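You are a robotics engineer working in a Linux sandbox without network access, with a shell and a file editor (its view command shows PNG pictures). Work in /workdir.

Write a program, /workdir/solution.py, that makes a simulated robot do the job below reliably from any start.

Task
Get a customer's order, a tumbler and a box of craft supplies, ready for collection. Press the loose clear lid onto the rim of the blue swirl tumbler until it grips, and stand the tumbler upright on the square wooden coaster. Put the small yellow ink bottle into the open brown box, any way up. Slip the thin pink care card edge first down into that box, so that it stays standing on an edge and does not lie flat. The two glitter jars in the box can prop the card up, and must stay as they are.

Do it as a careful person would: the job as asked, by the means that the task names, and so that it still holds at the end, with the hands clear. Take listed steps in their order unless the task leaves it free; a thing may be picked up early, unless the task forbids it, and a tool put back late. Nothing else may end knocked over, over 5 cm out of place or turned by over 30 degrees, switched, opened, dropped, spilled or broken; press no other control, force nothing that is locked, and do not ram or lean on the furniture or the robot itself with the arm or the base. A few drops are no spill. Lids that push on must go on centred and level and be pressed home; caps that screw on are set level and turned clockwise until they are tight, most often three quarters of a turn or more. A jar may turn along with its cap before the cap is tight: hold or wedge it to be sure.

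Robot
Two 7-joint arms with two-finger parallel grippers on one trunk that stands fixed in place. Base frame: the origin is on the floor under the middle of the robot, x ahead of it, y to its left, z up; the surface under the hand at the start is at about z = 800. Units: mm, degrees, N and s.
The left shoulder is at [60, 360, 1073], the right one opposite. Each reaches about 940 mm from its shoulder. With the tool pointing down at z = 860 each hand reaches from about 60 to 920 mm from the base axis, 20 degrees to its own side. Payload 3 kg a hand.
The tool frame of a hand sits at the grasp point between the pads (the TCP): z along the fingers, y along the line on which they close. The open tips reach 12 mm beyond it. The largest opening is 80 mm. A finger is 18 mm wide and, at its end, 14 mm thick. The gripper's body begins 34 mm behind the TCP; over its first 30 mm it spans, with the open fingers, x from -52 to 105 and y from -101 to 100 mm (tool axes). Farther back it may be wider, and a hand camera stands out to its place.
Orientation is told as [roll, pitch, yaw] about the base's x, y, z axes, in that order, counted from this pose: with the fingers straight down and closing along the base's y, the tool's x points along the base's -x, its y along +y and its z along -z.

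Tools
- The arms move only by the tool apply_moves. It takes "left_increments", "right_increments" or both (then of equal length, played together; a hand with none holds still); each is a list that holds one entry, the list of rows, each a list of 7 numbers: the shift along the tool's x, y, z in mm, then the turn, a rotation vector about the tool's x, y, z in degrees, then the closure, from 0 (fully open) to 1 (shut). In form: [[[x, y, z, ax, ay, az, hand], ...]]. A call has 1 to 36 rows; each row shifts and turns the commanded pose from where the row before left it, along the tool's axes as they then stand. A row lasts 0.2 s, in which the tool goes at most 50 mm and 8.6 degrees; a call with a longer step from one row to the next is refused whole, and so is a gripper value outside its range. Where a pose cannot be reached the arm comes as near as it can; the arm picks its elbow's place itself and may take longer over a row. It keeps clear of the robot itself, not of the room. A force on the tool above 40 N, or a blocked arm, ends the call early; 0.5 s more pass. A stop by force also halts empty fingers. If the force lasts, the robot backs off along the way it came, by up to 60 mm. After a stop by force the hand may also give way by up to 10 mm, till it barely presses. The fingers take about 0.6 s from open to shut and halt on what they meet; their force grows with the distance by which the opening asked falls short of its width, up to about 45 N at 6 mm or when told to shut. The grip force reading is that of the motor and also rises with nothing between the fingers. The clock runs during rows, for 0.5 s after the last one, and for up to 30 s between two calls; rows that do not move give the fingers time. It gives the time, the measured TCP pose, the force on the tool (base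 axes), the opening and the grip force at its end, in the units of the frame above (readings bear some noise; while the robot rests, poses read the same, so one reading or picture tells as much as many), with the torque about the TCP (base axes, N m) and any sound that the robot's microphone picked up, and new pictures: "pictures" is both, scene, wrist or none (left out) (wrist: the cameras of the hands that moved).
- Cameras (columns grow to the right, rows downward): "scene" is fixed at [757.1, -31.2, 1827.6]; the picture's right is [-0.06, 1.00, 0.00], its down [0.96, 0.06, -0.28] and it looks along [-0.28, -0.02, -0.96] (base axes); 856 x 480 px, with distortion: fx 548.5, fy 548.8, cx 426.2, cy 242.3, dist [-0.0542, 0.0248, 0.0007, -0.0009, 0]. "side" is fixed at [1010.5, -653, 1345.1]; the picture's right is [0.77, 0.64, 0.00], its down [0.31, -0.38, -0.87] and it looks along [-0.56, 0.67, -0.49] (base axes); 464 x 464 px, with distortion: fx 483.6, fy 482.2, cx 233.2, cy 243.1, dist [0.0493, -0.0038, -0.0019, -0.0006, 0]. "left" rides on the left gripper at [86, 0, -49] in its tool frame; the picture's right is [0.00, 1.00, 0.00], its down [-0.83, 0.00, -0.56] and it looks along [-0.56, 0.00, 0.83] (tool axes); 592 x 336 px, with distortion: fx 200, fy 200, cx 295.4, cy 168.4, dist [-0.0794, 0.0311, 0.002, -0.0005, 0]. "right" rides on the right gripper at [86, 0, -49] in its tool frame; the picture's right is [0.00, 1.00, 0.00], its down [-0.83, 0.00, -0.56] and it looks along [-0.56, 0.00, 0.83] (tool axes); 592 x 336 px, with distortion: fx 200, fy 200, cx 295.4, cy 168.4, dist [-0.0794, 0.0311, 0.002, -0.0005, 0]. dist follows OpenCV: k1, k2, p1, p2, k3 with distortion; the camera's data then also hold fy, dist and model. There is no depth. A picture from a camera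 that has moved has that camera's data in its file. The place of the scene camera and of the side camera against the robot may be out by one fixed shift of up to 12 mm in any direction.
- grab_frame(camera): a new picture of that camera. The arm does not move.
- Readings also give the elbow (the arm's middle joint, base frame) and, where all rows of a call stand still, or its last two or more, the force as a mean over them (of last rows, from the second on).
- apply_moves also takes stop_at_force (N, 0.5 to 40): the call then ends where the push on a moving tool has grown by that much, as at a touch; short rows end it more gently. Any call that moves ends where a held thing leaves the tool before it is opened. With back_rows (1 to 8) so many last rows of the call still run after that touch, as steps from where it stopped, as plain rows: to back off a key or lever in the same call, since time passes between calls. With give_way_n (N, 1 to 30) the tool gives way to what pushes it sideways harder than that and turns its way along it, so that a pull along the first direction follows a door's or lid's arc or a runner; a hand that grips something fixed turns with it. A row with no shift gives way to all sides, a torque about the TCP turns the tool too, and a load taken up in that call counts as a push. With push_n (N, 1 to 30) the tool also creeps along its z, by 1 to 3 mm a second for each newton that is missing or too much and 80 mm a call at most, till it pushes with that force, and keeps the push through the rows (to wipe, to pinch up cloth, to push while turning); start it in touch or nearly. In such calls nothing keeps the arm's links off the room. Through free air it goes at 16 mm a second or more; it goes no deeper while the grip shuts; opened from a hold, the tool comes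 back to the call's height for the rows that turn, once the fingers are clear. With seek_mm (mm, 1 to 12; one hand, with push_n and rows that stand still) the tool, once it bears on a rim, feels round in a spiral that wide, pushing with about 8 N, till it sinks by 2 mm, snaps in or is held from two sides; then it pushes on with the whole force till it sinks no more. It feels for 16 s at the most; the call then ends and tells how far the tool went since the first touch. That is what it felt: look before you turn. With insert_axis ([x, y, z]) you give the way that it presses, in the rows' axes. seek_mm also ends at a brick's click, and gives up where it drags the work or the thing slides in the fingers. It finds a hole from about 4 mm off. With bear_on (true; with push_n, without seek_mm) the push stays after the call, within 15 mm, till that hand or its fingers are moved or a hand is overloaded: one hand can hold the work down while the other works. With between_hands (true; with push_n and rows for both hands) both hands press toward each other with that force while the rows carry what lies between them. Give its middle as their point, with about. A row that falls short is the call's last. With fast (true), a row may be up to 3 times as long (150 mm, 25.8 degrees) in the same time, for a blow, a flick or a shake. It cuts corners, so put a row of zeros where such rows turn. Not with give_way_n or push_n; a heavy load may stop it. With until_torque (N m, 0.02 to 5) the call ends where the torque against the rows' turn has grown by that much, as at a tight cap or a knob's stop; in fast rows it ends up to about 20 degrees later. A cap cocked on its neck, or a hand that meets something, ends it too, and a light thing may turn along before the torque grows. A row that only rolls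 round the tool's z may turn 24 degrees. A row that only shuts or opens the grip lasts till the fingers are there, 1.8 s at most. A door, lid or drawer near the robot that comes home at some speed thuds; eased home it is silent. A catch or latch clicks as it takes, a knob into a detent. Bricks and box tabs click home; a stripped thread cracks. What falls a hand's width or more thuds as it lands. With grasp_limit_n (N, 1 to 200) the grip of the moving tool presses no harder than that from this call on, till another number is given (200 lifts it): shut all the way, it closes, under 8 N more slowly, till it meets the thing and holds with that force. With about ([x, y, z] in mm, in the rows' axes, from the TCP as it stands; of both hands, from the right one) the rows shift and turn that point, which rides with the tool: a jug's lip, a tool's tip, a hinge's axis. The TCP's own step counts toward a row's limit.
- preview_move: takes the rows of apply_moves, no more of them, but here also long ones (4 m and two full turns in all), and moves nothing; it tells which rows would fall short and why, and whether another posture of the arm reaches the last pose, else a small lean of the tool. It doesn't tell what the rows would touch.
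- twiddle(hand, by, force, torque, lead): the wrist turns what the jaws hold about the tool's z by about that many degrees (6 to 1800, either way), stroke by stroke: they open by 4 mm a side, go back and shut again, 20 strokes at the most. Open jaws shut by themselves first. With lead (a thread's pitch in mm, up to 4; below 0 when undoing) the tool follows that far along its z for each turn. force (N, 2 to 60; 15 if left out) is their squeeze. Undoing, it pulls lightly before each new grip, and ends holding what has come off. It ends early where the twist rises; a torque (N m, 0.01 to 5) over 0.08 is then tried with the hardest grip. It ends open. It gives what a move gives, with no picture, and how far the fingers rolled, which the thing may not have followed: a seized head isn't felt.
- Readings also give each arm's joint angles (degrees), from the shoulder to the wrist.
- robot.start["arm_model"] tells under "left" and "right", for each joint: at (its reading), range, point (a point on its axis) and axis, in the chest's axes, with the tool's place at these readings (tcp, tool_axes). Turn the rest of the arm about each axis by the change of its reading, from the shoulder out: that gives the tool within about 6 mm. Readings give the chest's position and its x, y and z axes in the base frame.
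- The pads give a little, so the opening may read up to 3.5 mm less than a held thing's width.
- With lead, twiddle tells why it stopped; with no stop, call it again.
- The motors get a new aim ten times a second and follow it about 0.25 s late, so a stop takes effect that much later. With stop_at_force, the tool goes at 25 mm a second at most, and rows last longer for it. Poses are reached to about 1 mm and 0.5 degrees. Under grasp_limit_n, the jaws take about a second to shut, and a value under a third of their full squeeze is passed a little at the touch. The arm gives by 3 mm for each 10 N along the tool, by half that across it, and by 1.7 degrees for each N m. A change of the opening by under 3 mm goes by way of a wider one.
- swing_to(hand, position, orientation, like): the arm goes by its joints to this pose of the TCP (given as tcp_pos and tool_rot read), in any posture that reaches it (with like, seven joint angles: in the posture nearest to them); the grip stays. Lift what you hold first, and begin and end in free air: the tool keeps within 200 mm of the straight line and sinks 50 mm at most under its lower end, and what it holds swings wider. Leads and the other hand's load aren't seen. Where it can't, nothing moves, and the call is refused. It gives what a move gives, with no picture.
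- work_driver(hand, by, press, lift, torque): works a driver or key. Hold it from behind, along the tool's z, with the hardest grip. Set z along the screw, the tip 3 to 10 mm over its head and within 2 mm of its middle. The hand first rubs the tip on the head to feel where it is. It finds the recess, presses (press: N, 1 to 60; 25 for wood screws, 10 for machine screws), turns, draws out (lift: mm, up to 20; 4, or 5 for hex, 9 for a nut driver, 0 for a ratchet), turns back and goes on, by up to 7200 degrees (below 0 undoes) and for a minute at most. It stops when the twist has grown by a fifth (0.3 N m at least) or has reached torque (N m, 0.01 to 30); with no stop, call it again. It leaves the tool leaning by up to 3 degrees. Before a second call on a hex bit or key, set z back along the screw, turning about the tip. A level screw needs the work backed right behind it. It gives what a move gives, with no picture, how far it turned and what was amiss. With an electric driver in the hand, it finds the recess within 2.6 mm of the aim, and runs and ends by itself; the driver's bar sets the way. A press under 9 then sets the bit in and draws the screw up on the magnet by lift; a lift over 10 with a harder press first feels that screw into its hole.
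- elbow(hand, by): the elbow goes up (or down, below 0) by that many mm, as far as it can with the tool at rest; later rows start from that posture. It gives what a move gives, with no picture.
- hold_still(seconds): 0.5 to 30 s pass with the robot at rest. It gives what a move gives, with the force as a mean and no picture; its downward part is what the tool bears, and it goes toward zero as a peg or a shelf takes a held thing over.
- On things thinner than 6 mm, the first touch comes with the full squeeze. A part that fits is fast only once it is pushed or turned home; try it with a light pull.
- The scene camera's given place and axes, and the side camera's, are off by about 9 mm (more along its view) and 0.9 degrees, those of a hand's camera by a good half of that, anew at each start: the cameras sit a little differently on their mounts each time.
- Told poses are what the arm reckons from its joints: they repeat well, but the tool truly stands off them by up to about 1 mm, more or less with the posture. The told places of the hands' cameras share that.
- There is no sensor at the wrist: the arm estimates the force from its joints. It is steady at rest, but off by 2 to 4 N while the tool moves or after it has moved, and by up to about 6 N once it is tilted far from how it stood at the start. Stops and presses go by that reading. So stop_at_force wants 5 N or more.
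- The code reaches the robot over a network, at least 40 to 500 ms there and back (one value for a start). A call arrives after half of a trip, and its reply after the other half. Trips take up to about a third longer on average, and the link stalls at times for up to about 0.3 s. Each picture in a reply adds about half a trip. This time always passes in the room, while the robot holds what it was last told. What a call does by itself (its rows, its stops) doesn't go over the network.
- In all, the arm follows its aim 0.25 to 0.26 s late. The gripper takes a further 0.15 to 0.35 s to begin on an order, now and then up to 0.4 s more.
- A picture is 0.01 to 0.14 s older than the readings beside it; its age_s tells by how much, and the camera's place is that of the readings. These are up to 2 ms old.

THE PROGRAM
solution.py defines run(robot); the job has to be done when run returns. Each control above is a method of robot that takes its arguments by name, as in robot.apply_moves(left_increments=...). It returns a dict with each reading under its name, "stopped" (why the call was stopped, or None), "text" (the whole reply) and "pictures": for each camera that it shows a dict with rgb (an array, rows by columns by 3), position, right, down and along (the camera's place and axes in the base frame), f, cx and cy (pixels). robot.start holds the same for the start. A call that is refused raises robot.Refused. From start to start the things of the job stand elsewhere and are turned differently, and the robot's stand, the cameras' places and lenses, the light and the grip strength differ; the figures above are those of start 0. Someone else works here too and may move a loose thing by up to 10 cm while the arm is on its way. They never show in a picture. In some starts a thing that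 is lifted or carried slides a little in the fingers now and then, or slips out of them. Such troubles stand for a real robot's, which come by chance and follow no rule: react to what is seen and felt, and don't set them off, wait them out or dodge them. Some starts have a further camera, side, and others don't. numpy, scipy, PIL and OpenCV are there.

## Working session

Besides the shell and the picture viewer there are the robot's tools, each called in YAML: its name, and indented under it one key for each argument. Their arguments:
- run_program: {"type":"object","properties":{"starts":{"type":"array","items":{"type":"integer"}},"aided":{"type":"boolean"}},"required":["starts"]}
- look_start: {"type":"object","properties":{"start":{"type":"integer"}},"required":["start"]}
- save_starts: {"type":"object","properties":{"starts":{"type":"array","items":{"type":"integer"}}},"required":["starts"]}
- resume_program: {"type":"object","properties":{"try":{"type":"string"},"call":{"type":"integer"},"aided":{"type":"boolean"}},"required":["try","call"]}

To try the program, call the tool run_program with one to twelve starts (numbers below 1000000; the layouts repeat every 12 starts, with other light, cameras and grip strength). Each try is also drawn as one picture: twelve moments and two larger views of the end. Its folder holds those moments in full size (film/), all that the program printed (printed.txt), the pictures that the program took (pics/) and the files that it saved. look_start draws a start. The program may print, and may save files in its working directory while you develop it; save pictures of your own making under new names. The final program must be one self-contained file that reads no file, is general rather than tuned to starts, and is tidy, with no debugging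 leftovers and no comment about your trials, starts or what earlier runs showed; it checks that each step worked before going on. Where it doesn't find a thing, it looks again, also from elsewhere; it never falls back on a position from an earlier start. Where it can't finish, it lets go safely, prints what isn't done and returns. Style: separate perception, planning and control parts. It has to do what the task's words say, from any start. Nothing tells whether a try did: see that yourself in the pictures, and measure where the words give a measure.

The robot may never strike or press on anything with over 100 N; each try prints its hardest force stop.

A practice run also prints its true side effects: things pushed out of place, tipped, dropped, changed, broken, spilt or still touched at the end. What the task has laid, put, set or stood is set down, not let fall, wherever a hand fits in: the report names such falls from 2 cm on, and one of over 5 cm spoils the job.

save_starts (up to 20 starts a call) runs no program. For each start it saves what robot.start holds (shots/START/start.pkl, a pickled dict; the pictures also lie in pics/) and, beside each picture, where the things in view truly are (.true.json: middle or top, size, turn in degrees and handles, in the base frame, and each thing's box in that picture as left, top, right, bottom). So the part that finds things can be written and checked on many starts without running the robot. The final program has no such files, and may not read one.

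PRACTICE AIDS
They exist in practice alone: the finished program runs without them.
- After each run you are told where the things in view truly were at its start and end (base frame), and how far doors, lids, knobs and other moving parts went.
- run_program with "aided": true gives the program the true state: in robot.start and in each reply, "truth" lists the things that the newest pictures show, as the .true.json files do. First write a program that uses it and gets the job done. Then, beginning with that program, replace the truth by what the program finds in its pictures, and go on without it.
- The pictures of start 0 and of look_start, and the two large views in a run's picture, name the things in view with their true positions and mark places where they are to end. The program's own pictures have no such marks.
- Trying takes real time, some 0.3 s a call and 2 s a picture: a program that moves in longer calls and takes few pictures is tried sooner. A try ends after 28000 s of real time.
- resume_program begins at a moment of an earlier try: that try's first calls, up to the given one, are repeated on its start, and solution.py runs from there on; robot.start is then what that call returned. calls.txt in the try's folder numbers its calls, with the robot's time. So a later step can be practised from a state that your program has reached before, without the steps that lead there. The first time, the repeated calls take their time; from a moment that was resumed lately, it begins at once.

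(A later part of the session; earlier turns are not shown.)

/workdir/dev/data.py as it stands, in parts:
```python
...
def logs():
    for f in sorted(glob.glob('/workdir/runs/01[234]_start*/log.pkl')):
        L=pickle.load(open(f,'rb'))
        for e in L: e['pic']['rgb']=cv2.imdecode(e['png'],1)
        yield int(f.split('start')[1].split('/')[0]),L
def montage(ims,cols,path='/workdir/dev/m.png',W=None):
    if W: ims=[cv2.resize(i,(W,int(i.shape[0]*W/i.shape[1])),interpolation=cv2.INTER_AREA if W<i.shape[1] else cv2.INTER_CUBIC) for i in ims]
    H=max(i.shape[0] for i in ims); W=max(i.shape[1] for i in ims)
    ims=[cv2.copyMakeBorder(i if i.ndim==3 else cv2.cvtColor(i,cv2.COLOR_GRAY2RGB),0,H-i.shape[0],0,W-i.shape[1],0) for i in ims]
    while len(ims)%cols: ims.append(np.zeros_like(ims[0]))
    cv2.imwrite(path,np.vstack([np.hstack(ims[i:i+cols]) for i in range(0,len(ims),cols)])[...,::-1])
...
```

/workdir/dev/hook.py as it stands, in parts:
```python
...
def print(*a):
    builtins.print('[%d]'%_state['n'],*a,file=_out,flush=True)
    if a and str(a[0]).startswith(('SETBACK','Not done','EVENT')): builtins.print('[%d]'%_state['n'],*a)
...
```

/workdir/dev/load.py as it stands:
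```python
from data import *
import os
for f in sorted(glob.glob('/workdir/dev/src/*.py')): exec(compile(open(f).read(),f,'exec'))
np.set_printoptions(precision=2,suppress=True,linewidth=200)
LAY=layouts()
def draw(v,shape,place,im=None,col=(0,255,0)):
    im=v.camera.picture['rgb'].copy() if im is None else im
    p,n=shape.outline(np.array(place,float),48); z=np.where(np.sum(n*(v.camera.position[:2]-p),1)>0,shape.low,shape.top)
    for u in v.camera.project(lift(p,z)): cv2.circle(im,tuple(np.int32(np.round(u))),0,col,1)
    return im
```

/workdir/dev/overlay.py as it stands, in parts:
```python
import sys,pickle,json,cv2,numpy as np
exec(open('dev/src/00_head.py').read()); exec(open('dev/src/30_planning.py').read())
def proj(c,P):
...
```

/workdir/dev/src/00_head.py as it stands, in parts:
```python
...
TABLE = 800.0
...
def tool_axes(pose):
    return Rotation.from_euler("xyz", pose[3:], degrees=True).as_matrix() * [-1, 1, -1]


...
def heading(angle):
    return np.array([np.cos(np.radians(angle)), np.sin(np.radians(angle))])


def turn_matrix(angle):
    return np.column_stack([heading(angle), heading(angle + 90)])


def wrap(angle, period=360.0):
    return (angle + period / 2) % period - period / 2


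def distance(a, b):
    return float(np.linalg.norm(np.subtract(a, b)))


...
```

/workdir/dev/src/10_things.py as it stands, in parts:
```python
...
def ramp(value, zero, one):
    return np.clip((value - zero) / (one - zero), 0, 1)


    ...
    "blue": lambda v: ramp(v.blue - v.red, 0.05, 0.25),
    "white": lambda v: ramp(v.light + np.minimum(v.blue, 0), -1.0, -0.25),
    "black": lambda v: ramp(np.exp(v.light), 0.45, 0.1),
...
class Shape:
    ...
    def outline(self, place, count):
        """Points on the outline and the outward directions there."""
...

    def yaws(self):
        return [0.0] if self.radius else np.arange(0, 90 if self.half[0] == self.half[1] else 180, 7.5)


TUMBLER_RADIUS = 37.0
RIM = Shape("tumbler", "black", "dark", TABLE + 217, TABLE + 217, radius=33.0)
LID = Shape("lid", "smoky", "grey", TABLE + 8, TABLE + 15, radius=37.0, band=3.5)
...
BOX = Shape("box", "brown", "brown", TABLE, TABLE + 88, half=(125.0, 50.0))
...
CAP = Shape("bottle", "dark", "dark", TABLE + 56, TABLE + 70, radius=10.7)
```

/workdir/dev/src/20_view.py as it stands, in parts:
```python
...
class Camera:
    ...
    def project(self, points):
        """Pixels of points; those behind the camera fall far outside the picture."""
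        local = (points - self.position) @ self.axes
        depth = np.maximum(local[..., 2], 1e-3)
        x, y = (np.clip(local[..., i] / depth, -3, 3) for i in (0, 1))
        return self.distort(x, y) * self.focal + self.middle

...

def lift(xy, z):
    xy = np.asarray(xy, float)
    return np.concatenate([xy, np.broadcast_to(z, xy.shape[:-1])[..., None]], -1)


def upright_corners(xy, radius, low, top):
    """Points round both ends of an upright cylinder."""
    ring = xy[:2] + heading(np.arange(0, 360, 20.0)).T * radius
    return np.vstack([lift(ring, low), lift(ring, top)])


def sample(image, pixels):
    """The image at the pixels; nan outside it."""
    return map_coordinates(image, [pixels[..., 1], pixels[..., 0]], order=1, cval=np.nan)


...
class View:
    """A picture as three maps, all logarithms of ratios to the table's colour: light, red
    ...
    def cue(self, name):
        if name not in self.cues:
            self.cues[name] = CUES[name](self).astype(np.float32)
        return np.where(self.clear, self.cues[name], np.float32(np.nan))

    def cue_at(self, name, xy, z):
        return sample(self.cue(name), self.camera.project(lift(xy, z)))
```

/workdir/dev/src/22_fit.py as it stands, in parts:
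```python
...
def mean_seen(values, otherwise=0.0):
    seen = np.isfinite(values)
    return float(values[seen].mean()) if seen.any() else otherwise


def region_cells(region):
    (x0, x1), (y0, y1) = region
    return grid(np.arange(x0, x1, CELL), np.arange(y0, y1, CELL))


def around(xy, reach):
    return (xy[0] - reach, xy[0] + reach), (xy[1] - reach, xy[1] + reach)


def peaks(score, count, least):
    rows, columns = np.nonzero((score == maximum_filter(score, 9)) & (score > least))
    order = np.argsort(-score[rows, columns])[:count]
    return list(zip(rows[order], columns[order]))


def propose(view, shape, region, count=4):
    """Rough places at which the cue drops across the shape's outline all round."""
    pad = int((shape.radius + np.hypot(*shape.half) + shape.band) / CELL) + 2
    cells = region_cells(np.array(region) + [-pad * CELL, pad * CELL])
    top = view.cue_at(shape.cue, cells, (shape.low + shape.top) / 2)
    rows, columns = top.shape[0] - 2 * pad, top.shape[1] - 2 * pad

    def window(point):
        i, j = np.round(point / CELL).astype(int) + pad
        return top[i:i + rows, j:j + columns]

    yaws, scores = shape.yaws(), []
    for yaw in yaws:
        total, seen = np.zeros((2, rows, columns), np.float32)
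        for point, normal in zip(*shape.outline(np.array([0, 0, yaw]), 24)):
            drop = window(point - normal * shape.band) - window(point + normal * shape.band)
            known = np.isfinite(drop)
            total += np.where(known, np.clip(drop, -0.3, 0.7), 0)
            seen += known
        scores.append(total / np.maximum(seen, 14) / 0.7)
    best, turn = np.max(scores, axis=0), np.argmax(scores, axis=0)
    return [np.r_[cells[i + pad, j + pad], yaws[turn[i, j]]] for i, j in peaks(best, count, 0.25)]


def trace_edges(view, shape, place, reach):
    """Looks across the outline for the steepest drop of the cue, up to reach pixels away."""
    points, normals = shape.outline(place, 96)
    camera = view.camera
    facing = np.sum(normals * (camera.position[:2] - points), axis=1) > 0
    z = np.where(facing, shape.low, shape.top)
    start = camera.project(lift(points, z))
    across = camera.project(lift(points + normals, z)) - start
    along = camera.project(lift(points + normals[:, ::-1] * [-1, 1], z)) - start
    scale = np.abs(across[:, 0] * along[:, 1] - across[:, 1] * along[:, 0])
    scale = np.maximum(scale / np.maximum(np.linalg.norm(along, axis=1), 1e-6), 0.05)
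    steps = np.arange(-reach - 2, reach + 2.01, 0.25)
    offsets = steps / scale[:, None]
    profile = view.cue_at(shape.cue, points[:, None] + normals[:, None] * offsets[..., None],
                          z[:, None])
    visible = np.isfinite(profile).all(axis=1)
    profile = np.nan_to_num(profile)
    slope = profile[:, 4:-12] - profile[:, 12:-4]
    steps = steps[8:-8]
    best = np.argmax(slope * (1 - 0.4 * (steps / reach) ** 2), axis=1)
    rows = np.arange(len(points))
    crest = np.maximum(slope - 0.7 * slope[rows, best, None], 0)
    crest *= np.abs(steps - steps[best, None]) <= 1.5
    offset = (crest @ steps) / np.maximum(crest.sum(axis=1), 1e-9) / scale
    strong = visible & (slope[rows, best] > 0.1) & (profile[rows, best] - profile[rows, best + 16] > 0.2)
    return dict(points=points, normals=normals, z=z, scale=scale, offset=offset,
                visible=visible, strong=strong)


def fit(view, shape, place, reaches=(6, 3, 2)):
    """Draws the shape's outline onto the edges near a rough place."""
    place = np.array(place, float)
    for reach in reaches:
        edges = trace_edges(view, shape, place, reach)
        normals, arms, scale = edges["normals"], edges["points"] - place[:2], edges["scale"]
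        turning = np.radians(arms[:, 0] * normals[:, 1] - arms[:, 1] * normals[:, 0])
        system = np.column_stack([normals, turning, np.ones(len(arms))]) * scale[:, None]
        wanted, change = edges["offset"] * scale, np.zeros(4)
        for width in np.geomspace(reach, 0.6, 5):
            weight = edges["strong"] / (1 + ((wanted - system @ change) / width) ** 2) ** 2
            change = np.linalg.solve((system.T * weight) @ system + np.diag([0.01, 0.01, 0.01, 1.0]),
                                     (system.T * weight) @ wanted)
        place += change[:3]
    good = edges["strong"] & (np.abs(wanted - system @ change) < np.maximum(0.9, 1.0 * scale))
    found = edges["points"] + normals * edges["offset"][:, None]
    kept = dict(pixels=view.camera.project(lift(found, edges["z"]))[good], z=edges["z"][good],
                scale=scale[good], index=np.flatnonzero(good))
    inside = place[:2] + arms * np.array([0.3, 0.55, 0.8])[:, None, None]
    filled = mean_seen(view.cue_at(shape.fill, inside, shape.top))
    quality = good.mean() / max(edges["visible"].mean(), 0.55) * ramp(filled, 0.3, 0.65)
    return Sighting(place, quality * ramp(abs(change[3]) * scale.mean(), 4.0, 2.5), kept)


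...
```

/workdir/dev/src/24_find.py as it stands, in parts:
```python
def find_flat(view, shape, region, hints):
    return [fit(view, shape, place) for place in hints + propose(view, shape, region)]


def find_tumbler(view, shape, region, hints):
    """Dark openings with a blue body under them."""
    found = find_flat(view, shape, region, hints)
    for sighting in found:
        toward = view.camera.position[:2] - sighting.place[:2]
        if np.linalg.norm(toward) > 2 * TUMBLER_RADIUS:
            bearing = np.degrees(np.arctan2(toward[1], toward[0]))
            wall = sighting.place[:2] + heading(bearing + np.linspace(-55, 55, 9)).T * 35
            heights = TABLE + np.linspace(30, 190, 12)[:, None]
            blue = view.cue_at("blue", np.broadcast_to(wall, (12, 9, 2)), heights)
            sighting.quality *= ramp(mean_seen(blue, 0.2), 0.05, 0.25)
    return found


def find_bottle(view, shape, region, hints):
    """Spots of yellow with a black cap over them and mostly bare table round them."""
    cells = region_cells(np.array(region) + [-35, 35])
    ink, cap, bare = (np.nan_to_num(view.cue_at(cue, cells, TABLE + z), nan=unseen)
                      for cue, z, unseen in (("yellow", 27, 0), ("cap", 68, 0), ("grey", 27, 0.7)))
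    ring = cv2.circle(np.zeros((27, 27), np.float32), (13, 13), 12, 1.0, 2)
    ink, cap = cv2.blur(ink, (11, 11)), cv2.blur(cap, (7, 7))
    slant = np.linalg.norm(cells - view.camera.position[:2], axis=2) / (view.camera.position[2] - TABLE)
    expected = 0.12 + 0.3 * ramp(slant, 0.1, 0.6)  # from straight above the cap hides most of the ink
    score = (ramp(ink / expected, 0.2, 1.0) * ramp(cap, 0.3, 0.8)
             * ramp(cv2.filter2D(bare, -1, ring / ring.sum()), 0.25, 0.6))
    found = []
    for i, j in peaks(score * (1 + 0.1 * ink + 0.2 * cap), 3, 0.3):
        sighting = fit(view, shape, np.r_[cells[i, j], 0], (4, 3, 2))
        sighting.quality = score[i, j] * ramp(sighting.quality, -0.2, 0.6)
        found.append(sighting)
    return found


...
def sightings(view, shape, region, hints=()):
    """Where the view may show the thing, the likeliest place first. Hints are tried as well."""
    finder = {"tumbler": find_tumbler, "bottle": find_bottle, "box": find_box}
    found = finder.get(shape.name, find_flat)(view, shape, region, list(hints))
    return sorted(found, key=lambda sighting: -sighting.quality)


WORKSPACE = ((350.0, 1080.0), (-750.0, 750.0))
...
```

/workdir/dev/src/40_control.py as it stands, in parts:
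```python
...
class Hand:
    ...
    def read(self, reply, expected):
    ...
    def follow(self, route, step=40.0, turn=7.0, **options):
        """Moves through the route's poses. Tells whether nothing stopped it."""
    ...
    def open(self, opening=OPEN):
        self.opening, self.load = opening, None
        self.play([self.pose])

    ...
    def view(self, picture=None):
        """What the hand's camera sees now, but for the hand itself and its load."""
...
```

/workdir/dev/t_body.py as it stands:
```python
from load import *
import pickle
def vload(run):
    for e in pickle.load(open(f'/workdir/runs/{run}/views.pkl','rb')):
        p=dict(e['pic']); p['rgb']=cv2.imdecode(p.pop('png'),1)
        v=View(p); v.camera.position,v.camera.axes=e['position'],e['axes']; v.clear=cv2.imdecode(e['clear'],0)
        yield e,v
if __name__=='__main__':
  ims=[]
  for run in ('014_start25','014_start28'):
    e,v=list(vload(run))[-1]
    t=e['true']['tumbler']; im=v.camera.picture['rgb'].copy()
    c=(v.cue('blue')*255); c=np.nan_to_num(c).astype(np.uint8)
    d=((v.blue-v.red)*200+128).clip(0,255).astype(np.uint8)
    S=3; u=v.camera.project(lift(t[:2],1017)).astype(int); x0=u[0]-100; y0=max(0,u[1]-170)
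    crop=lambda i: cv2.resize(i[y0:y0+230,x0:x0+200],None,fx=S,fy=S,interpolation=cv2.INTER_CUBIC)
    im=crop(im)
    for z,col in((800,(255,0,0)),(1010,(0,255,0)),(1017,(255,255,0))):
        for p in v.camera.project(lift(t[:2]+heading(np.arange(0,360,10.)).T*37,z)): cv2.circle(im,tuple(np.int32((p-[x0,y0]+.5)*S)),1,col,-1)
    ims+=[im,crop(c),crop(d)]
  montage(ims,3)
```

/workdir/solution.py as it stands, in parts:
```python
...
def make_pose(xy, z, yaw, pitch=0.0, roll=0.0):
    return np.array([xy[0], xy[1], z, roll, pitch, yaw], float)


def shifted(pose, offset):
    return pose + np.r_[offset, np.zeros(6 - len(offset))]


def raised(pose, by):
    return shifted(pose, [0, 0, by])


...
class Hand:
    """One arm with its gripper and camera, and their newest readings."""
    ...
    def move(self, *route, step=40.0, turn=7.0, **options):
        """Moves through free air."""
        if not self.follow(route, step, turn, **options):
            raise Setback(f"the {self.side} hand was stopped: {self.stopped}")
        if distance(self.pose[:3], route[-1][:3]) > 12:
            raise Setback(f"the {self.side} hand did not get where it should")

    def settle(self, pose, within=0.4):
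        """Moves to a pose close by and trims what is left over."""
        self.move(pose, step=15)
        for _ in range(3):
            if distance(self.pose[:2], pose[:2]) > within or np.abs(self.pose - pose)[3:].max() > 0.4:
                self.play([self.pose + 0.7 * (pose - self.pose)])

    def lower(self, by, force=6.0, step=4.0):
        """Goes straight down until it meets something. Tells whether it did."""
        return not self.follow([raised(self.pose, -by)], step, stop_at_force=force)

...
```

View /workdir/dev/m.png

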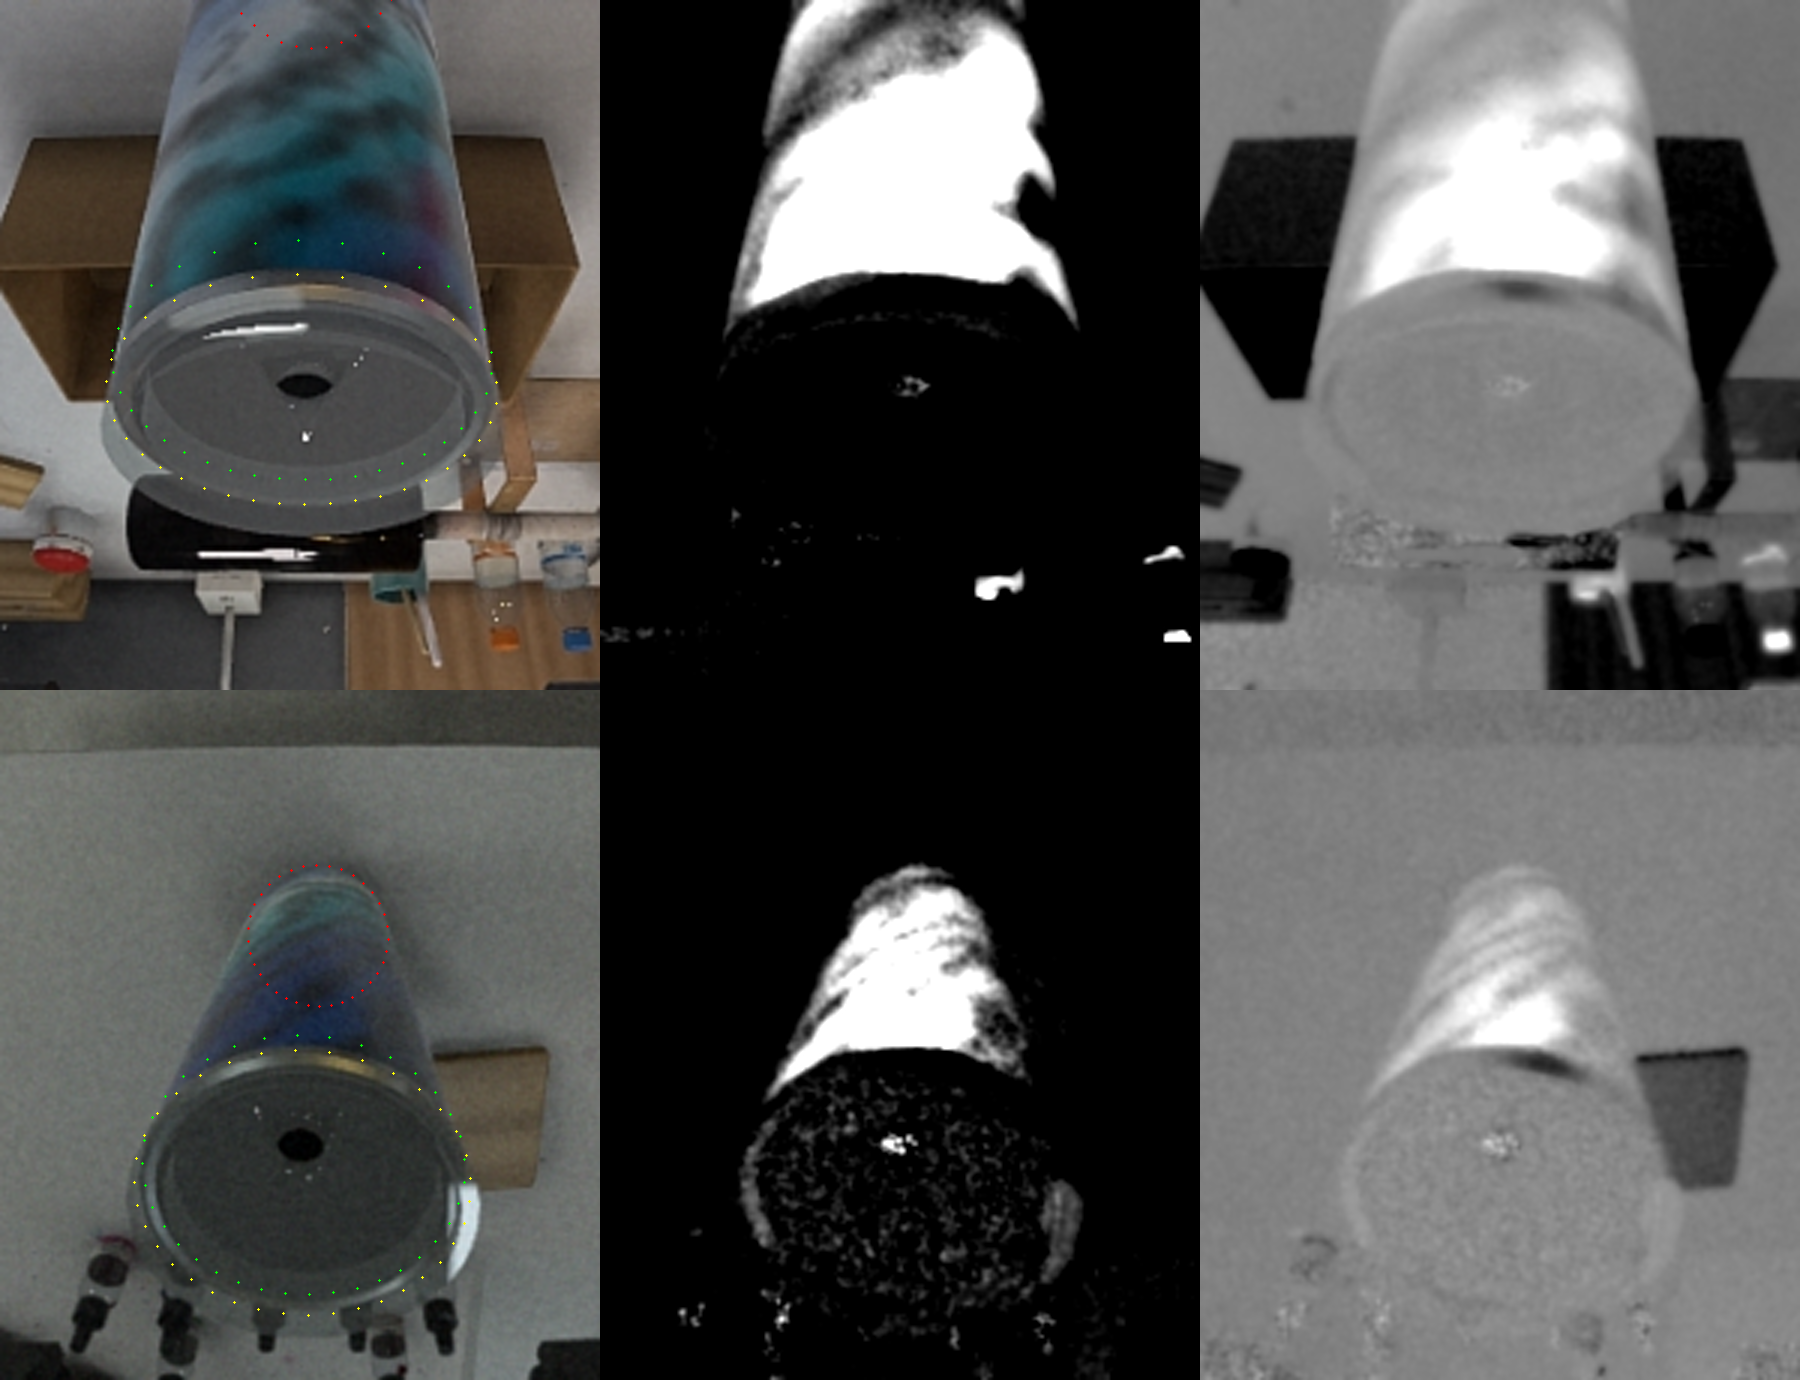

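```bash
cd /workdir/dev; python - <<'E'
import re
s=open('src/10_things.py').read()
s=s.replace('''    def yaws(self):
''','''    def contour(self, place, eye):
        """The outline as it shows from the eye: its points, the level directions out of it, and
        the directions along it."""
        points, normals = self.outline(place, 96)
        facing = np.sum(normals * (eye[:2] - points), axis=1) > 0
        return lift(points, np.where(facing, self.low, self.top)), normals, square_to(normals)

    def inside(self, place, eye):
        """Points within the contour."""
        arms = self.outline(place, 32)[0] - place[:2]
        return lift(place[:2] + arms * np.array([0.3, 0.55, 0.8])[:, None, None], self.top)

    def yaws(self):
''')
s=s.replace('''TUMBLER_RADIUS = 37.0
''','''class Wall(Shape):
    """The side of an upright cylinder: two flanks, and the near arc of its upper end."""

    def radials(self, xy, eye, fractions):
        """Directions from the axis, at fractions of the way from the nearest line to a flank."""
        toward = eye[:2] - xy
        flank = np.arccos(np.minimum(self.radius / np.linalg.norm(toward, axis=-1), 1))
        angles = (np.arctan2(toward[..., 1], toward[..., 0])[..., None]
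                  + flank[..., None] * np.asarray(fractions))
        return np.stack([np.cos(angles), np.sin(angles)], -1)

    def contour(self, place, eye):
        arc = self.radials(place[:2], eye, np.linspace(-0.85, 0.85, 40))
        flanks = self.radials(place[:2], eye, np.repeat([-1, 1], 28))
        heights = np.tile(np.linspace(self.low + 60, self.top - 6, 28), 2)
        points = np.vstack([lift(place[:2] + arc * self.radius, self.top),
                            lift(place[:2] + flanks * self.radius, heights)])
        return points, np.vstack([-arc, flanks]), np.vstack([square_to(arc), [[0, 0, 1]] * 56])

    def inside(self, place, eye):
        ring = place[..., None, :2] + self.radius * self.radials(place[..., :2], eye, [-0.5, 0, 0.5])
        return np.concatenate([lift(ring, z) for z in np.linspace(self.low + 12, self.top - 8, 7)], -2)


TUMBLER_RADIUS = 37.0
WALL = Wall("tumbler", "glaze", "blue", TABLE, TABLE + 216, radius=TUMBLER_RADIUS)
''')
s=s.replace('''    "white": lambda''','''    "glaze": lambda v: np.clip(2 * (v.blue - v.red) - 0.6 * v.light, -0.5, 1.2) / 0.4,
    "white": lambda''')
open('src/10_things.py','w').write(s)
s=open('src/20_view.py').read()
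lift_src=s[s.index('def lift(xy, z):'):s.index('def upright_corners')]
s=s.replace(lift_src,'')
s=s.replace('''    def cue_at(self, name, xy, z):
        return sample(self.cue(name), self.camera.project(lift(xy, z)))
''','''    def cue_at(self, name, points):
        return sample(self.cue(name), self.camera.project(points))
''')
open('src/20_view.py','w').write(s)
s=open('src/00_head.py').read()
s=s.replace('def wrap(', lift_src+'''def square_to(directions):
    """The level directions in space that are square to these level ones."""
    return lift(directions[..., ::-1] * [-1, 1], 0)


def wrap(''')
open('src/00_head.py','w').write(s)
s=open('src/22_fit.py').read()
s=s.replace("view.cue_at(shape.cue, cells, (shape.low + shape.top) / 2)","view.cue_at(shape.cue, lift(cells, (shape.low + shape.top) / 2))")
a=s.index("    points, normals = shape.outline(place, 96)\n    camera = view.camera"); b=s.index("    scale = np.abs(across")
s=s[:a]+'''    camera = view.camera
    points, normals, tangents = shape.contour(place, camera.position)
    outward, start = lift(normals, 0), camera.project(points)
    across, along = (camera.project(points + step) - start for step in (outward, tangents))
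'''+s[b:]
s=s.replace('''    profile = view.cue_at(shape.cue, points[:, None] + normals[:, None] * offsets[..., None],
                          z[:, None])
''','''    profile = view.cue_at(shape.cue, points[:, None] + outward[:, None] * offsets[..., None])
''')
s=s.replace("dict(points=points, normals=normals, z=z,","dict(points=points[:, :2], normals=normals, z=points[:, 2],")
s=s.replace('''    inside = place[:2] + arms * np.array([0.3, 0.55, 0.8])[:, None, None]
    filled = mean_seen(view.cue_at(shape.fill, inside, shape.top))
''','''    filled = mean_seen(view.cue_at(shape.fill, shape.inside(place, view.camera.position)))
''')
open('src/22_fit.py','w').write(s)
s=open('src/24_find.py').read()
a=s.index('def find_tumbler'); b=s.index('def find_bottle')
s=s[:a]+'''def find_rim(view, shape, region, hints):
    """Dark openings with a blue wall under them."""
    found, eye = find_flat(view, shape, region, hints), view.camera.position
    for sighting in found:
        if distance(eye[:2], sighting.place[:2]) > 2 * TUMBLER_RADIUS:
            blue = view.cue_at(WALL.fill, WALL.inside(sighting.place, eye))
            sighting.quality *= ramp(mean_seen(blue, 0.2), 0.05, 0.25)
    return found


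def find_wall(view, shape, region, hints):
    """Blue walls with no blue beside or over them."""
    cells, eye = region_cells(region)[::2, ::2], view.camera.position
    flanks = cells[..., None, :] + shape.radials(cells, eye, [-1, 1]) * (shape.radius + 6)
    crown = cells[..., None, :] + shape.radials(cells, eye, [-0.6, 0, 0.6]) * (shape.radius - 7)
    outside = [lift(flanks, shape.top - down) for down in (10, 70, 130)] + [lift(crown, shape.top)]
    score = 0
    for sign, points in ((1, shape.inside(cells, eye)), (-1, np.concatenate(outside, -2))):
        blue = view.cue_at(shape.fill, points)
        score += sign * np.nansum(blue, -1) / np.maximum(np.isfinite(blue).sum(-1), 0.6 * blue.shape[-1])
    places = hints + [np.r_[cells[i, j], 0] for i, j in peaks(score, 3, 0.3)]
    return [fit(view, shape, place, (8, 4, 3, 2)) for place in places]


'''+s[b:]
s=s.replace("view.cue_at(cue, cells, TABLE + z)","view.cue_at(cue, lift(cells, TABLE + z))")
s=s.replace('''    finder = {"tumbler": find_tumbler, "bottle": find_bottle, "box": find_box}
    found = finder.get(shape.name, find_flat)''','''    finder = {RIM: find_rim, WALL: find_wall, CAP: find_bottle, BOX: find_box}
    found = finder.get(shape, find_flat)''')
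open('src/24_find.py','w').write(s)
E
cat t_fit.py | head -40; python - <<'E'
import pickle
m=pickle.load(open('/workdir/dev/mounts.pkl','rb')); print(list(m.items())[:2])
L=pickle.load(open('/workdir/runs/013_start24/log.pkl','rb')); print(len(L),L[0].keys()); print([(e.get('tag'),e.get('side')) for e in L])
E
```

```text
from load import *
M=pickle.load(open('mounts.pkl','rb')); R={}; bad=[]
for s,L in logs():
    T=LAY[s%12]
    for e in L:
        for tag,shape,key in (('rim',RIM,'tumbler'),('tumbler lid',LID,'lid'),('wooden coaster',COASTER,'coaster'),('care card',CARD,'card'),('yellow ink bottle',CAP,'bottle'),('packing box',JAR,'jar'),('packing box',BOX,'box')):
            if e['tag']!=tag: continue
            true=np.array(T[key][:2]) if key!='jar' else np.add(T['box'][:2],(0,45))
            v=View(e['pic'],M[s,e['side']] if (s,e['side'])!=(29,'right') else None)
            P=[np.r_[true+[3,-3],-88]] if key in('box','bottle') else propose(v,shape,around(true,130 if key!='jar' else 30))
            S=sorted((fit(v,shape,p) for p in P),key=lambda x:-x.quality)
            if not S or distance(S[0].place[:2],true)>4 and s!=29 or distance(S[0].place[:2],true)>12:
                print('BAD',s,key,e['pose'].round(),[(x.place[:2]-true,round(x.quality,2),round(x.swell,1)) for x in S]); bad.append(draw(v,shape,S[0].place) if S else e['pic']['rgb']); continue
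            if s==29 and e['side']=='right': continue
            x=S[0]; err=(x.place[:2]-true)@turn_matrix(e['pose'][5])
            other=max([0]+[y.quality for y in S[1:] if distance(y.place[:2],true)>10])
            R.setdefault((key,int(round(e['pose'][2]/10))*10),[]).append([*err,x.quality,x.swell,other])
for k in sorted(R):
    a=np.array(R[k]); print(k,len(a),'bias',a[:,:2].mean(0),'sd',a[:,:2].std(0),'q',np.percentile(a[:,2],[0,50]),'swell',np.percentile(a[:,3],[0,50,100]),'other',a[:,4].max().round(2))
if bad: montage(bad[:9],3)
[((20, 'right'), array([ 3.89199878, -0.82223024, -2.39033779,  0.22569928,  0.19371974,
        0.01826281])), ((20, 'left'), array([-0.03858809, -4.11536893, -3.75651893, -0.16096746,  0.08186049,
        0.08077612]))]
39 dict_keys(['tag', 'side', 'pic', 'png', 'pose', 'width', 'known', 'truth', 'joints'])
[('park', 'left'), ('park', 'right'), ('park', 'scene'), ('survey', 'right'), ('rim', 'right'), ('rim', 'right'), ('rim', 'right'), ('rim', 'right'), ('rim', 'right'), ('rim', 'right'), ('wooden coaster', 'right'), ('wooden coaster', 'right'), ('wooden coaster', 'right'), ('wooden coaster', 'right'), ('tumbler lid', 'right'), ('tumbler lid', 'right'), ('tumbler lid', 'right'), ('tumbler lid', 'right'), ('tumbler lid', 'right'), ('tumbler lid', 'right'), ('tumbler lid', 'right'), ('tumbler lid', 'right'), ('far', 'right'), ('care card', 'left'), ('care card', 'left'), ('care card', 'left'), ('care card', 'left'), ('care card', 'left'), ('care card', 'left'), ('yellow ink bottle', 'left'), ('yellow ink bottle', 'left'), ('yellow ink bottle', 'left'), ('yellow ink bottle', 'left'), ('yellow ink bottle', 'left'), ('yellow ink bottle', 'left'), ('yellow ink bottle', 'left'), ('edge', 'left'), ('edge', 'left'), ('edge', 'left')]
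```

```bash
cd /workdir/dev; cat > t_wall.py <<'E'
from t_body import *
import time
M=pickle.load(open('mounts.pkl','rb')); R={}; bad=[]; t0=time.time(); n=0
for s,L in logs():
    T=LAY[s%12]; true=np.array(T['tumbler'][:2])
    for e in L:
        if e['tag'] not in ('rim','park','survey') or e['side']=='scene' or (s,e['side'])==(29,'right'): continue
        v=View(e['pic'],M[s,e['side']]); d=distance(v.camera.position[:2],true); n+=1
        S=sightings(v,WALL,around(true+[30,-40],130) if e['tag']=='rim' else WORKSPACE)
        if not S or distance(S[0].place[:2],true)>(3 if e['tag']=='rim' else 15):
            print('BAD',s,e['tag'],e['side'],round(d),[(x.place[:2]-true,round(x.quality,2)) for x in S][:2]); bad.append(e['pic']['rgb']); continue
        x=S[0]; err=(x.place[:2]-true)@turn_matrix(e['pose'][5])
        other=max([0]+[y.quality for y in S[1:] if distance(y.place[:2],true)>20])
        R.setdefault((e['tag'],e['side'],int(round(e['pose'][2]/20))*20),[]).append([*err,x.quality,other,d])
for k in sorted(R):
    a=np.array(R[k]); print(k,len(a),'bias',a[:,:2].mean(0),'sd',a[:,:2].std(0),'q',np.percentile(a[:,2],[0,20,50]),'other',a[:,3].max().round(2),'d',a[:,4].mean().round())
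print((time.time()-t0)/n)
for run in ('014_start25','014_start28'):
    e,v=list(vload(run))[-1]; true=e['true']['tumbler'][:2]
    print([(x.place[:2]-true,round(x.quality,2)) for x in sightings(v,WALL,around(true,130))])
if bad: montage(bad[:9],3)
E
python t_wall.py
```

```text
BAD 20 park left 671 [(array([-14.02,  46.25]), np.float64(0.17)), (array([2.38, 1.77]), np.float64(0.11))]
BAD 20 rim right 88 [(array([  6.49, -19.51]), np.float64(0.23))]
BAD 21 park left 787 [(array([125.38,  13.81]), np.float64(0.04)), (array([97.2 , 64.47]), np.float64(0.04))]
BAD 21 rim right 84 [(array([-69.8 , -20.86]), np.float64(0.04))]
BAD 22 park left 825 []
BAD 22 rim right 86 []
BAD 22 rim right 86 [(array([  55.52, -120.99]), np.float64(0.1)), (array([ 29.46, -58.79]), np.float64(0.08))]
BAD 22 rim right 85 [(array([-15.61,   6.5 ]), np.float64(0.28)), (array([-70.5 , -12.72]), np.float64(0.19))]
BAD 22 rim right 85 [(array([2.7 , 1.34]), np.float64(0.43))]
BAD 23 park left 821 [(array([-34.92,  50.74]), np.float64(0.23)), (array([-6.08, -4.74]), np.float64(0.17))]
BAD 23 rim right 83 [(array([ 74.84, -22.11]), np.float64(0.02))]
BAD 23 rim right 83 [(array([ 26.84, -65.04]), np.float64(0.15)), (array([  55.37, -120.  ]), np.float64(0.14))]
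BAD 23 rim right 83 [(array([68.45, -0.04]), np.float64(0.09)), (array([48.1 , 29.07]), np.float64(0.07))]
BAD 23 rim right 84 [(array([-43.87,  -8.58]), np.float64(0.08))]
BAD 24 park left 698 [(array([-27.91,  43.78]), np.float64(0.27)), (array([-11.69,   7.4 ]), np.float64(0.21))]
BAD 24 rim right 83 [(array([ 14.69, -66.32]), np.float64(0.14)), (array([ 3.33, -3.83]), np.float64(0.13))]
BAD 27 park left 748 [(array([-13.49,  53.17]), np.float64(0.1)), (array([ 2.98, -3.15]), np.float64(0.02))]
BAD 27 rim right 90 [(array([  9.77, -70.42]), np.float64(0.26)), (array([ 33.42, -62.36]), np.float64(0.12))]
BAD 28 park left 781 [(array([251.7 , -78.63]), np.float64(0.03)), (array([202.71,   8.98]), np.float64(0.03))]
BAD 28 rim right 86 [(array([  9.49, -68.92]), np.float64(0.11)), (array([  38.41, -129.67]), np.float64(0.05))]
BAD 28 rim right 85 [(array([3.19, 1.83]), np.float64(0.51)), (array([42.1,  3.1]), np.float64(0.32))]
BAD 28 rim right 84 [(array([-2.41,  2.38]), np.float64(0.5)), (array([-59.82,  33.37]), np.float64(0.14))]
BAD 28 rim right 85 [(array([ 6.42, 12.82]), np.float64(0.22)), (array([51.16, 87.88]), np.float64(0.0))]
BAD 29 park left 649 [(array([ 13.8 , -24.73]), np.float64(0.42)), (array([ 36.43, -72.42]), np.float64(0.27))]
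BAD 30 park left 728 []
BAD 30 rim right 90 [(array([ 2.52, -1.78]), np.float64(0.61)), (array([ 65.92, -11.73]), np.float64(0.07))]
BAD 30 rim right 89 [(array([-72.05, -21.35]), np.float64(0.22))]
BAD 31 park left 816 []
BAD 31 rim right 87 [(array([  5.27, -70.58]), np.float64(0.19)), (array([ 6.16, -7.13]), np.float64(0.18))]
BAD 31 rim right 88 [(array([-19.25,  -7.78]), np.float64(0.36)), (array([-65.  , -27.72]), np.float64(0.21))]
('park', 'right', 1200) 9 bias [-0.09 -1.29] sd [1.13 0.95] q [0.58 0.72 0.81] other 0.52 d 298.0
('rim', 'right', 1060) 21 bias [ 1.37 -0.05] sd [0.76 0.57] q [0.19 0.5  0.78] other 0.25 d 86.0
('rim', 'right', 1120) 7 bias [ 1.44 -0.46] sd [0.48 0.4 ] q [0.51 0.6  0.71] other 0.11 d 87.0
('rim', 'right', 1160) 6 bias [ 1.45 -0.42] sd [0.46 0.65] q [0.37 0.4  0.53] other 0.06 d 86.0
('survey', 'right', 1200) 4 bias [ 0.46 -0.38] sd [0.93 0.88] q [0.82 0.83 0.85] other 0.55 d 237.0
0.09086420628931616
[(array([2.79, 1.44]), np.float64(0.73)), (array([88.16, 32.8 ]), np.float64(0.17)), (array([41.67, -2.  ]), np.float64(0.11))]
[(array([ 22.73, -12.52]), np.float64(0.45))]
```

```bash
cd /workdir/dev; sed -n 36,42p ../runs/014_start25/calls.txt | cut -c1-150; cat > exp.sh <<'E'
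#!/bin/bash
cd /workdir; cat dev/src/*.py $1 dev/hook.py > solution.py; python -m py_compile solution.py; rm -rf __pycache__
E
chmod +x exp.sh; cat > e1.py <<'E'

def run(robot):
    h=Hand(robot,'right'); h.opening=0.0
    base=make_pose((525.0,62.5),1030.5,30.0)
    for dy in (-2,-1,0,1):
        row=[]
        for dx in (-2,-1,0,1,2):
            p=shifted(base,[dx,dy])
            h.settle(raised(p,11),within=0.25)
            h.lower(14,force=5,step=1)
            row.append('(%.1f %.1f) %.1f'%(*(h.pose-base)[:2],h.pose[2]-base[2]))
            h.move(raised(h.pose,base[2]+11-h.pose[2]),step=6)
        print('EVENT',' | '.join(row))
E
./exp.sh dev/e1.py
```

```text
36 51.7 s apply_moves
37 52.4 s apply_moves
38 53.2 s apply_moves
39 55.2 s apply_moves
40 67.9 s apply_moves
41 68.8 s apply_moves
42 69.8 s apply_moves
```

resume_program:
  try: "014_start25"
  call: 35
  aided: true

```text
start 25: the program ran to its end; ended at 161 s after 112 calls; force stops 0; side effects: done tumbler/cap is still touched; picture: runs/015_start25/film.png
truly, at the start (base frame, mm): blue swirl tumbler middle [525.0, 62.0, 908.0], turned 29.0 degrees; wooden coaster middle [940.0, -269.0, 806.0], turned -126.0 degrees; yellow ink bottle middle [570.0, 290.0, 843.0], turned 0.0 degrees; packing box middle [650.0, 50.0, 844.0], turned -90.0 degrees; care card middle [470.0, 257.0, 801.0], turned 134.0 degrees; gift carton top [650.0, 50.0, 804.0], turned -90.0 degrees; ink bottle cap middle [570.0, 290.0, 873.0], turned 0.0 degrees; ink bottle cap middle [715.0, -246.0, 873.0], turned -86.0 degrees; ink bottle cap middle [711.0, -301.0, 873.0], turned -71.0 degrees; ink bottle cap middle [710.0, -358.0, 873.0], turned -70.0 degrees; ink bottle cap middle [797.0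, -273.0, 873.0], turned -89.0 degrees; turner switch middle [850.0, 354.0, 941.0], turned to -12.0 degrees (shut -12.0, open 12.0); white ink bottle middle [715.0, -246.0, 843.0], turned -86.0 degrees; lid middle [650.0, 95.0, 887.0], turned -90.0 degrees; ink bottle cap middle [713.0, -419.0, 873.0], turned -90.0 degrees; lid middle [650.0, 5.0, 887.0], turned -90.0 degrees
truly, at the end (base frame, mm): blue swirl tumbler middle [525.0, 62.0, 908.0], turned 29.0 degrees; wooden coaster middle [940.0, -269.0, 806.0], turned -126.0 degrees; yellow ink bottle middle [570.0, 290.0, 843.0], turned 0.0 degrees; packing box middle [650.0, 50.0, 844.0], turned -90.0 degrees; care card middle [470.0, 257.0, 801.0], turned 134.0 degrees; gift carton top [650.0, 50.0, 804.0], turned -90.0 degrees; tumbler lid middle [528.0, 64.0, 1027.0], turned -100.0 degrees; lid middle [650.0, 95.0, 887.0], turned -90.0 degrees; lid middle [650.0, 5.0, 887.0], turned -90.0 degrees; glitter jar middle [650.0, 95.0, 847.0], turned -90.0 degrees; glitter jar middle [650.0, 5.0, 847.0], turned -90.0 degrees; ink bottle cap middle [570.0, 290.0, 873.0], turned 0.0 degrees; turner arm middle [850.0, 145.0, 896.0], turned 90.0 degrees; black tumbler middle [850.0, 34.0, 895.0], turned 90.0 degrees; ink bottle cap middle [715.0, -246.0, 873.0], turned -86.0 degrees; white ink bottle middle [715.0, -246.0, 843.0], turned -86.0 degrees
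truly, parts that move: turner switch turns from -12 (shut) to 12 (open) degrees: -12 at the start, -12 to -12 on the way, -12 at the end; drive socket turns from 0 (shut) to 360 (open) degrees: 0 at the start, 0 to 0 on the way, 0 at the end
[29] EVENT (-1.9 -2.5) 7.5 | (-1.0 -2.4) 7.7 | (0.0 -1.8) 7.6 | (1.4 -2.5) 7.6 | (1.9 -2.3) 7.8
[55] EVENT (-2.2 -0.9) 7.6 | (-1.0 -1.2) 1.1 | (0.7 -1.1) 7.5 | (0.9 -0.5) 7.4 | (2.2 -0.8) 7.4
[85] EVENT (-1.9 0.1) 7.4 | (-0.6 0.6) 7.8 | (-0.2 0.2) 7.6 | (1.2 0.2) 7.2 | (2.7 -0.2) 7.5
[112] EVENT (-2.5 1.2) 7.8 | (-0.8 1.5) 7.8 | (0.0 0.9) 7.7 | (1.3 0.9) 7.9 | (2.3 1.4) 7.7
```

```bash
cd /workdir/dev; grep -c . ../runs/015_start25/trace.txt; grep 'true lid' ../runs/015_start25/trace.txt | awk 'NR%8==0' | cut -c1-110; cat > e1.py <<'E'

def run(robot):
    h=Hand(robot,'right'); h.opening=0.0
    yaw=30.0; L=np.array([-33.0,0,21.0])
    def at(c,out,z,tilt):
        p=make_pose(c+heading(yaw)*(33+out),RIM.top+z,yaw,tilt)
        return shifted(p,-tool_axes(p)@L)
    for dy in (-2,0,2):
        row=[]
        for dx in (-2,0,2):
            c=np.array([524.0,61.3])+turn_matrix(yaw)@[dx,dy]
            h.settle(at(c,-3,6,7))
            a=h.follow([at(c,-3,-3.5,7),at(c,3,-4,7),at(c,3,-4,0),at(c,0,-5.5,0)],step=1.5,turn=1,stop_at_force=6)
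            row.append('%d %d: %s %.1f p %.1f'%(dx,dy,a,h.pose[2]-at(c,0,-7,0)[2],h.pose[4]))
            h.move(raised(h.pose,14),step=4)
        print('EVENT',' | '.join(row))
E
./exp.sh dev/e1.py
```

```text
84
[12]       true lid [ 525.   60. 1027.  -90.    1.]  in right [-1.3 -0.6 14.2] w 73.5
[30]       true lid [ 524.   61. 1028.  -90.    0.]  in right [-0.6 -0.2 13.9] w 73.5
[49]       true lid [ 527.   62. 1028.  -95.    1.]  in right [-1.2 -0.6 13.8] w 72.9
[67]       true lid [ 525.   63. 1027.  -95.    0.]  in right [-1.1 -0.  14.4] w 72.9
[81]       true lid [ 529.   62. 1028.  -95.    1.]  in right [-1.2 -0.7 14. ] w 72.9
[96]       true lid [ 525.   64. 1024. -100.    0.]  in right [-0.8 -0.4 14.3] w 72.6
[109]       true lid [ 527.   63. 1027. -100.    0.]  in right [-0.5 -0.7 14. ] w 72.6
```

resume_program:
  try: "014_start25"
  call: 35
  aided: true

```text
start 25: the program ran to its end; ended at 120 s after 44 calls; force stops 0; side effects: done tumbler/cap is still touched; picture: runs/016_start25/film.png
truly, at the start (base frame, mm): blue swirl tumbler middle [525.0, 62.0, 908.0], turned 29.0 degrees; wooden coaster middle [940.0, -269.0, 806.0], turned -126.0 degrees; yellow ink bottle middle [570.0, 290.0, 843.0], turned 0.0 degrees; packing box middle [650.0, 50.0, 844.0], turned -90.0 degrees; care card middle [470.0, 257.0, 801.0], turned 134.0 degrees; gift carton top [650.0, 50.0, 804.0], turned -90.0 degrees; ink bottle cap middle [570.0, 290.0, 873.0], turned 0.0 degrees; ink bottle cap middle [715.0, -246.0, 873.0], turned -86.0 degrees; ink bottle cap middle [711.0, -301.0, 873.0], turned -71.0 degrees; ink bottle cap middle [710.0, -358.0, 873.0], turned -70.0 degrees; ink bottle cap middle [797.0, -273.0, 873.0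], turned -89.0 degrees; turner switch middle [850.0, 354.0, 941.0], turned to -12.0 degrees (shut -12.0, open 12.0); white ink bottle middle [715.0, -246.0, 843.0], turned -86.0 degrees; lid middle [650.0, 95.0, 887.0], turned -90.0 degrees; ink bottle cap middle [713.0, -419.0, 873.0], turned -90.0 degrees; lid middle [650.0, 5.0, 887.0], turned -90.0 degrees
truly, at the end (base frame, mm): blue swirl tumbler middle [525.0, 62.0, 908.0], turned 29.0 degrees; wooden coaster middle [940.0, -269.0, 806.0], turned -126.0 degrees; yellow ink bottle middle [570.0, 290.0, 843.0], turned 0.0 degrees; packing box middle [650.0, 50.0, 844.0], turned -90.0 degrees; care card middle [470.0, 257.0, 801.0], turned 134.0 degrees; gift carton top [650.0, 50.0, 804.0], turned -90.0 degrees; tumbler lid middle [530.0, 67.0, 1040.0], turned -91.0 degrees; lid middle [650.0, 95.0, 887.0], turned -90.0 degrees; lid middle [650.0, 5.0, 887.0], turned -90.0 degrees; glitter jar middle [650.0, 95.0, 847.0], turned -90.0 degrees; glitter jar middle [650.0, 5.0, 847.0], turned -90.0 degrees; ink bottle cap middle [570.0, 290.0, 873.0], turned 0.0 degrees; turner arm middle [850.0, 145.0, 896.0], turned 90.0 degrees; black tumbler middle [850.0, 34.0, 895.0], turned 90.0 degrees; ink bottle cap middle [715.0, -246.0, 873.0], turned -86.0 degrees; drive socket middle [850.0, 303.0, 896.0], turned to 0.0 degrees (shut 0.0, open 360.0)
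truly, parts that move: turner switch turns from -12 (shut) to 12 (open) degrees: -12 at the start, -12 to -12 on the way, -12 at the end; drive socket turns from 0 (shut) to 360 (open) degrees: 0 at the start, 0 to 0 on the way, 0 at the end
[12] EVENT -2 -2: True 1.4 p 0.2 | 0 -2: False 9.2 p 7.2 | 2 -2: False 7.4 p 4.9
[30] EVENT -2 0: False 6.5 p 4.6 | 0 0: True 2.0 p -0.1 | 2 0: True 1.6 p 0.3
[44] EVENT -2 2: False 6.2 p 2.4 | 0 2: True 1.3 p -0.0 | 2 2: False 8.2 p 6.5
```

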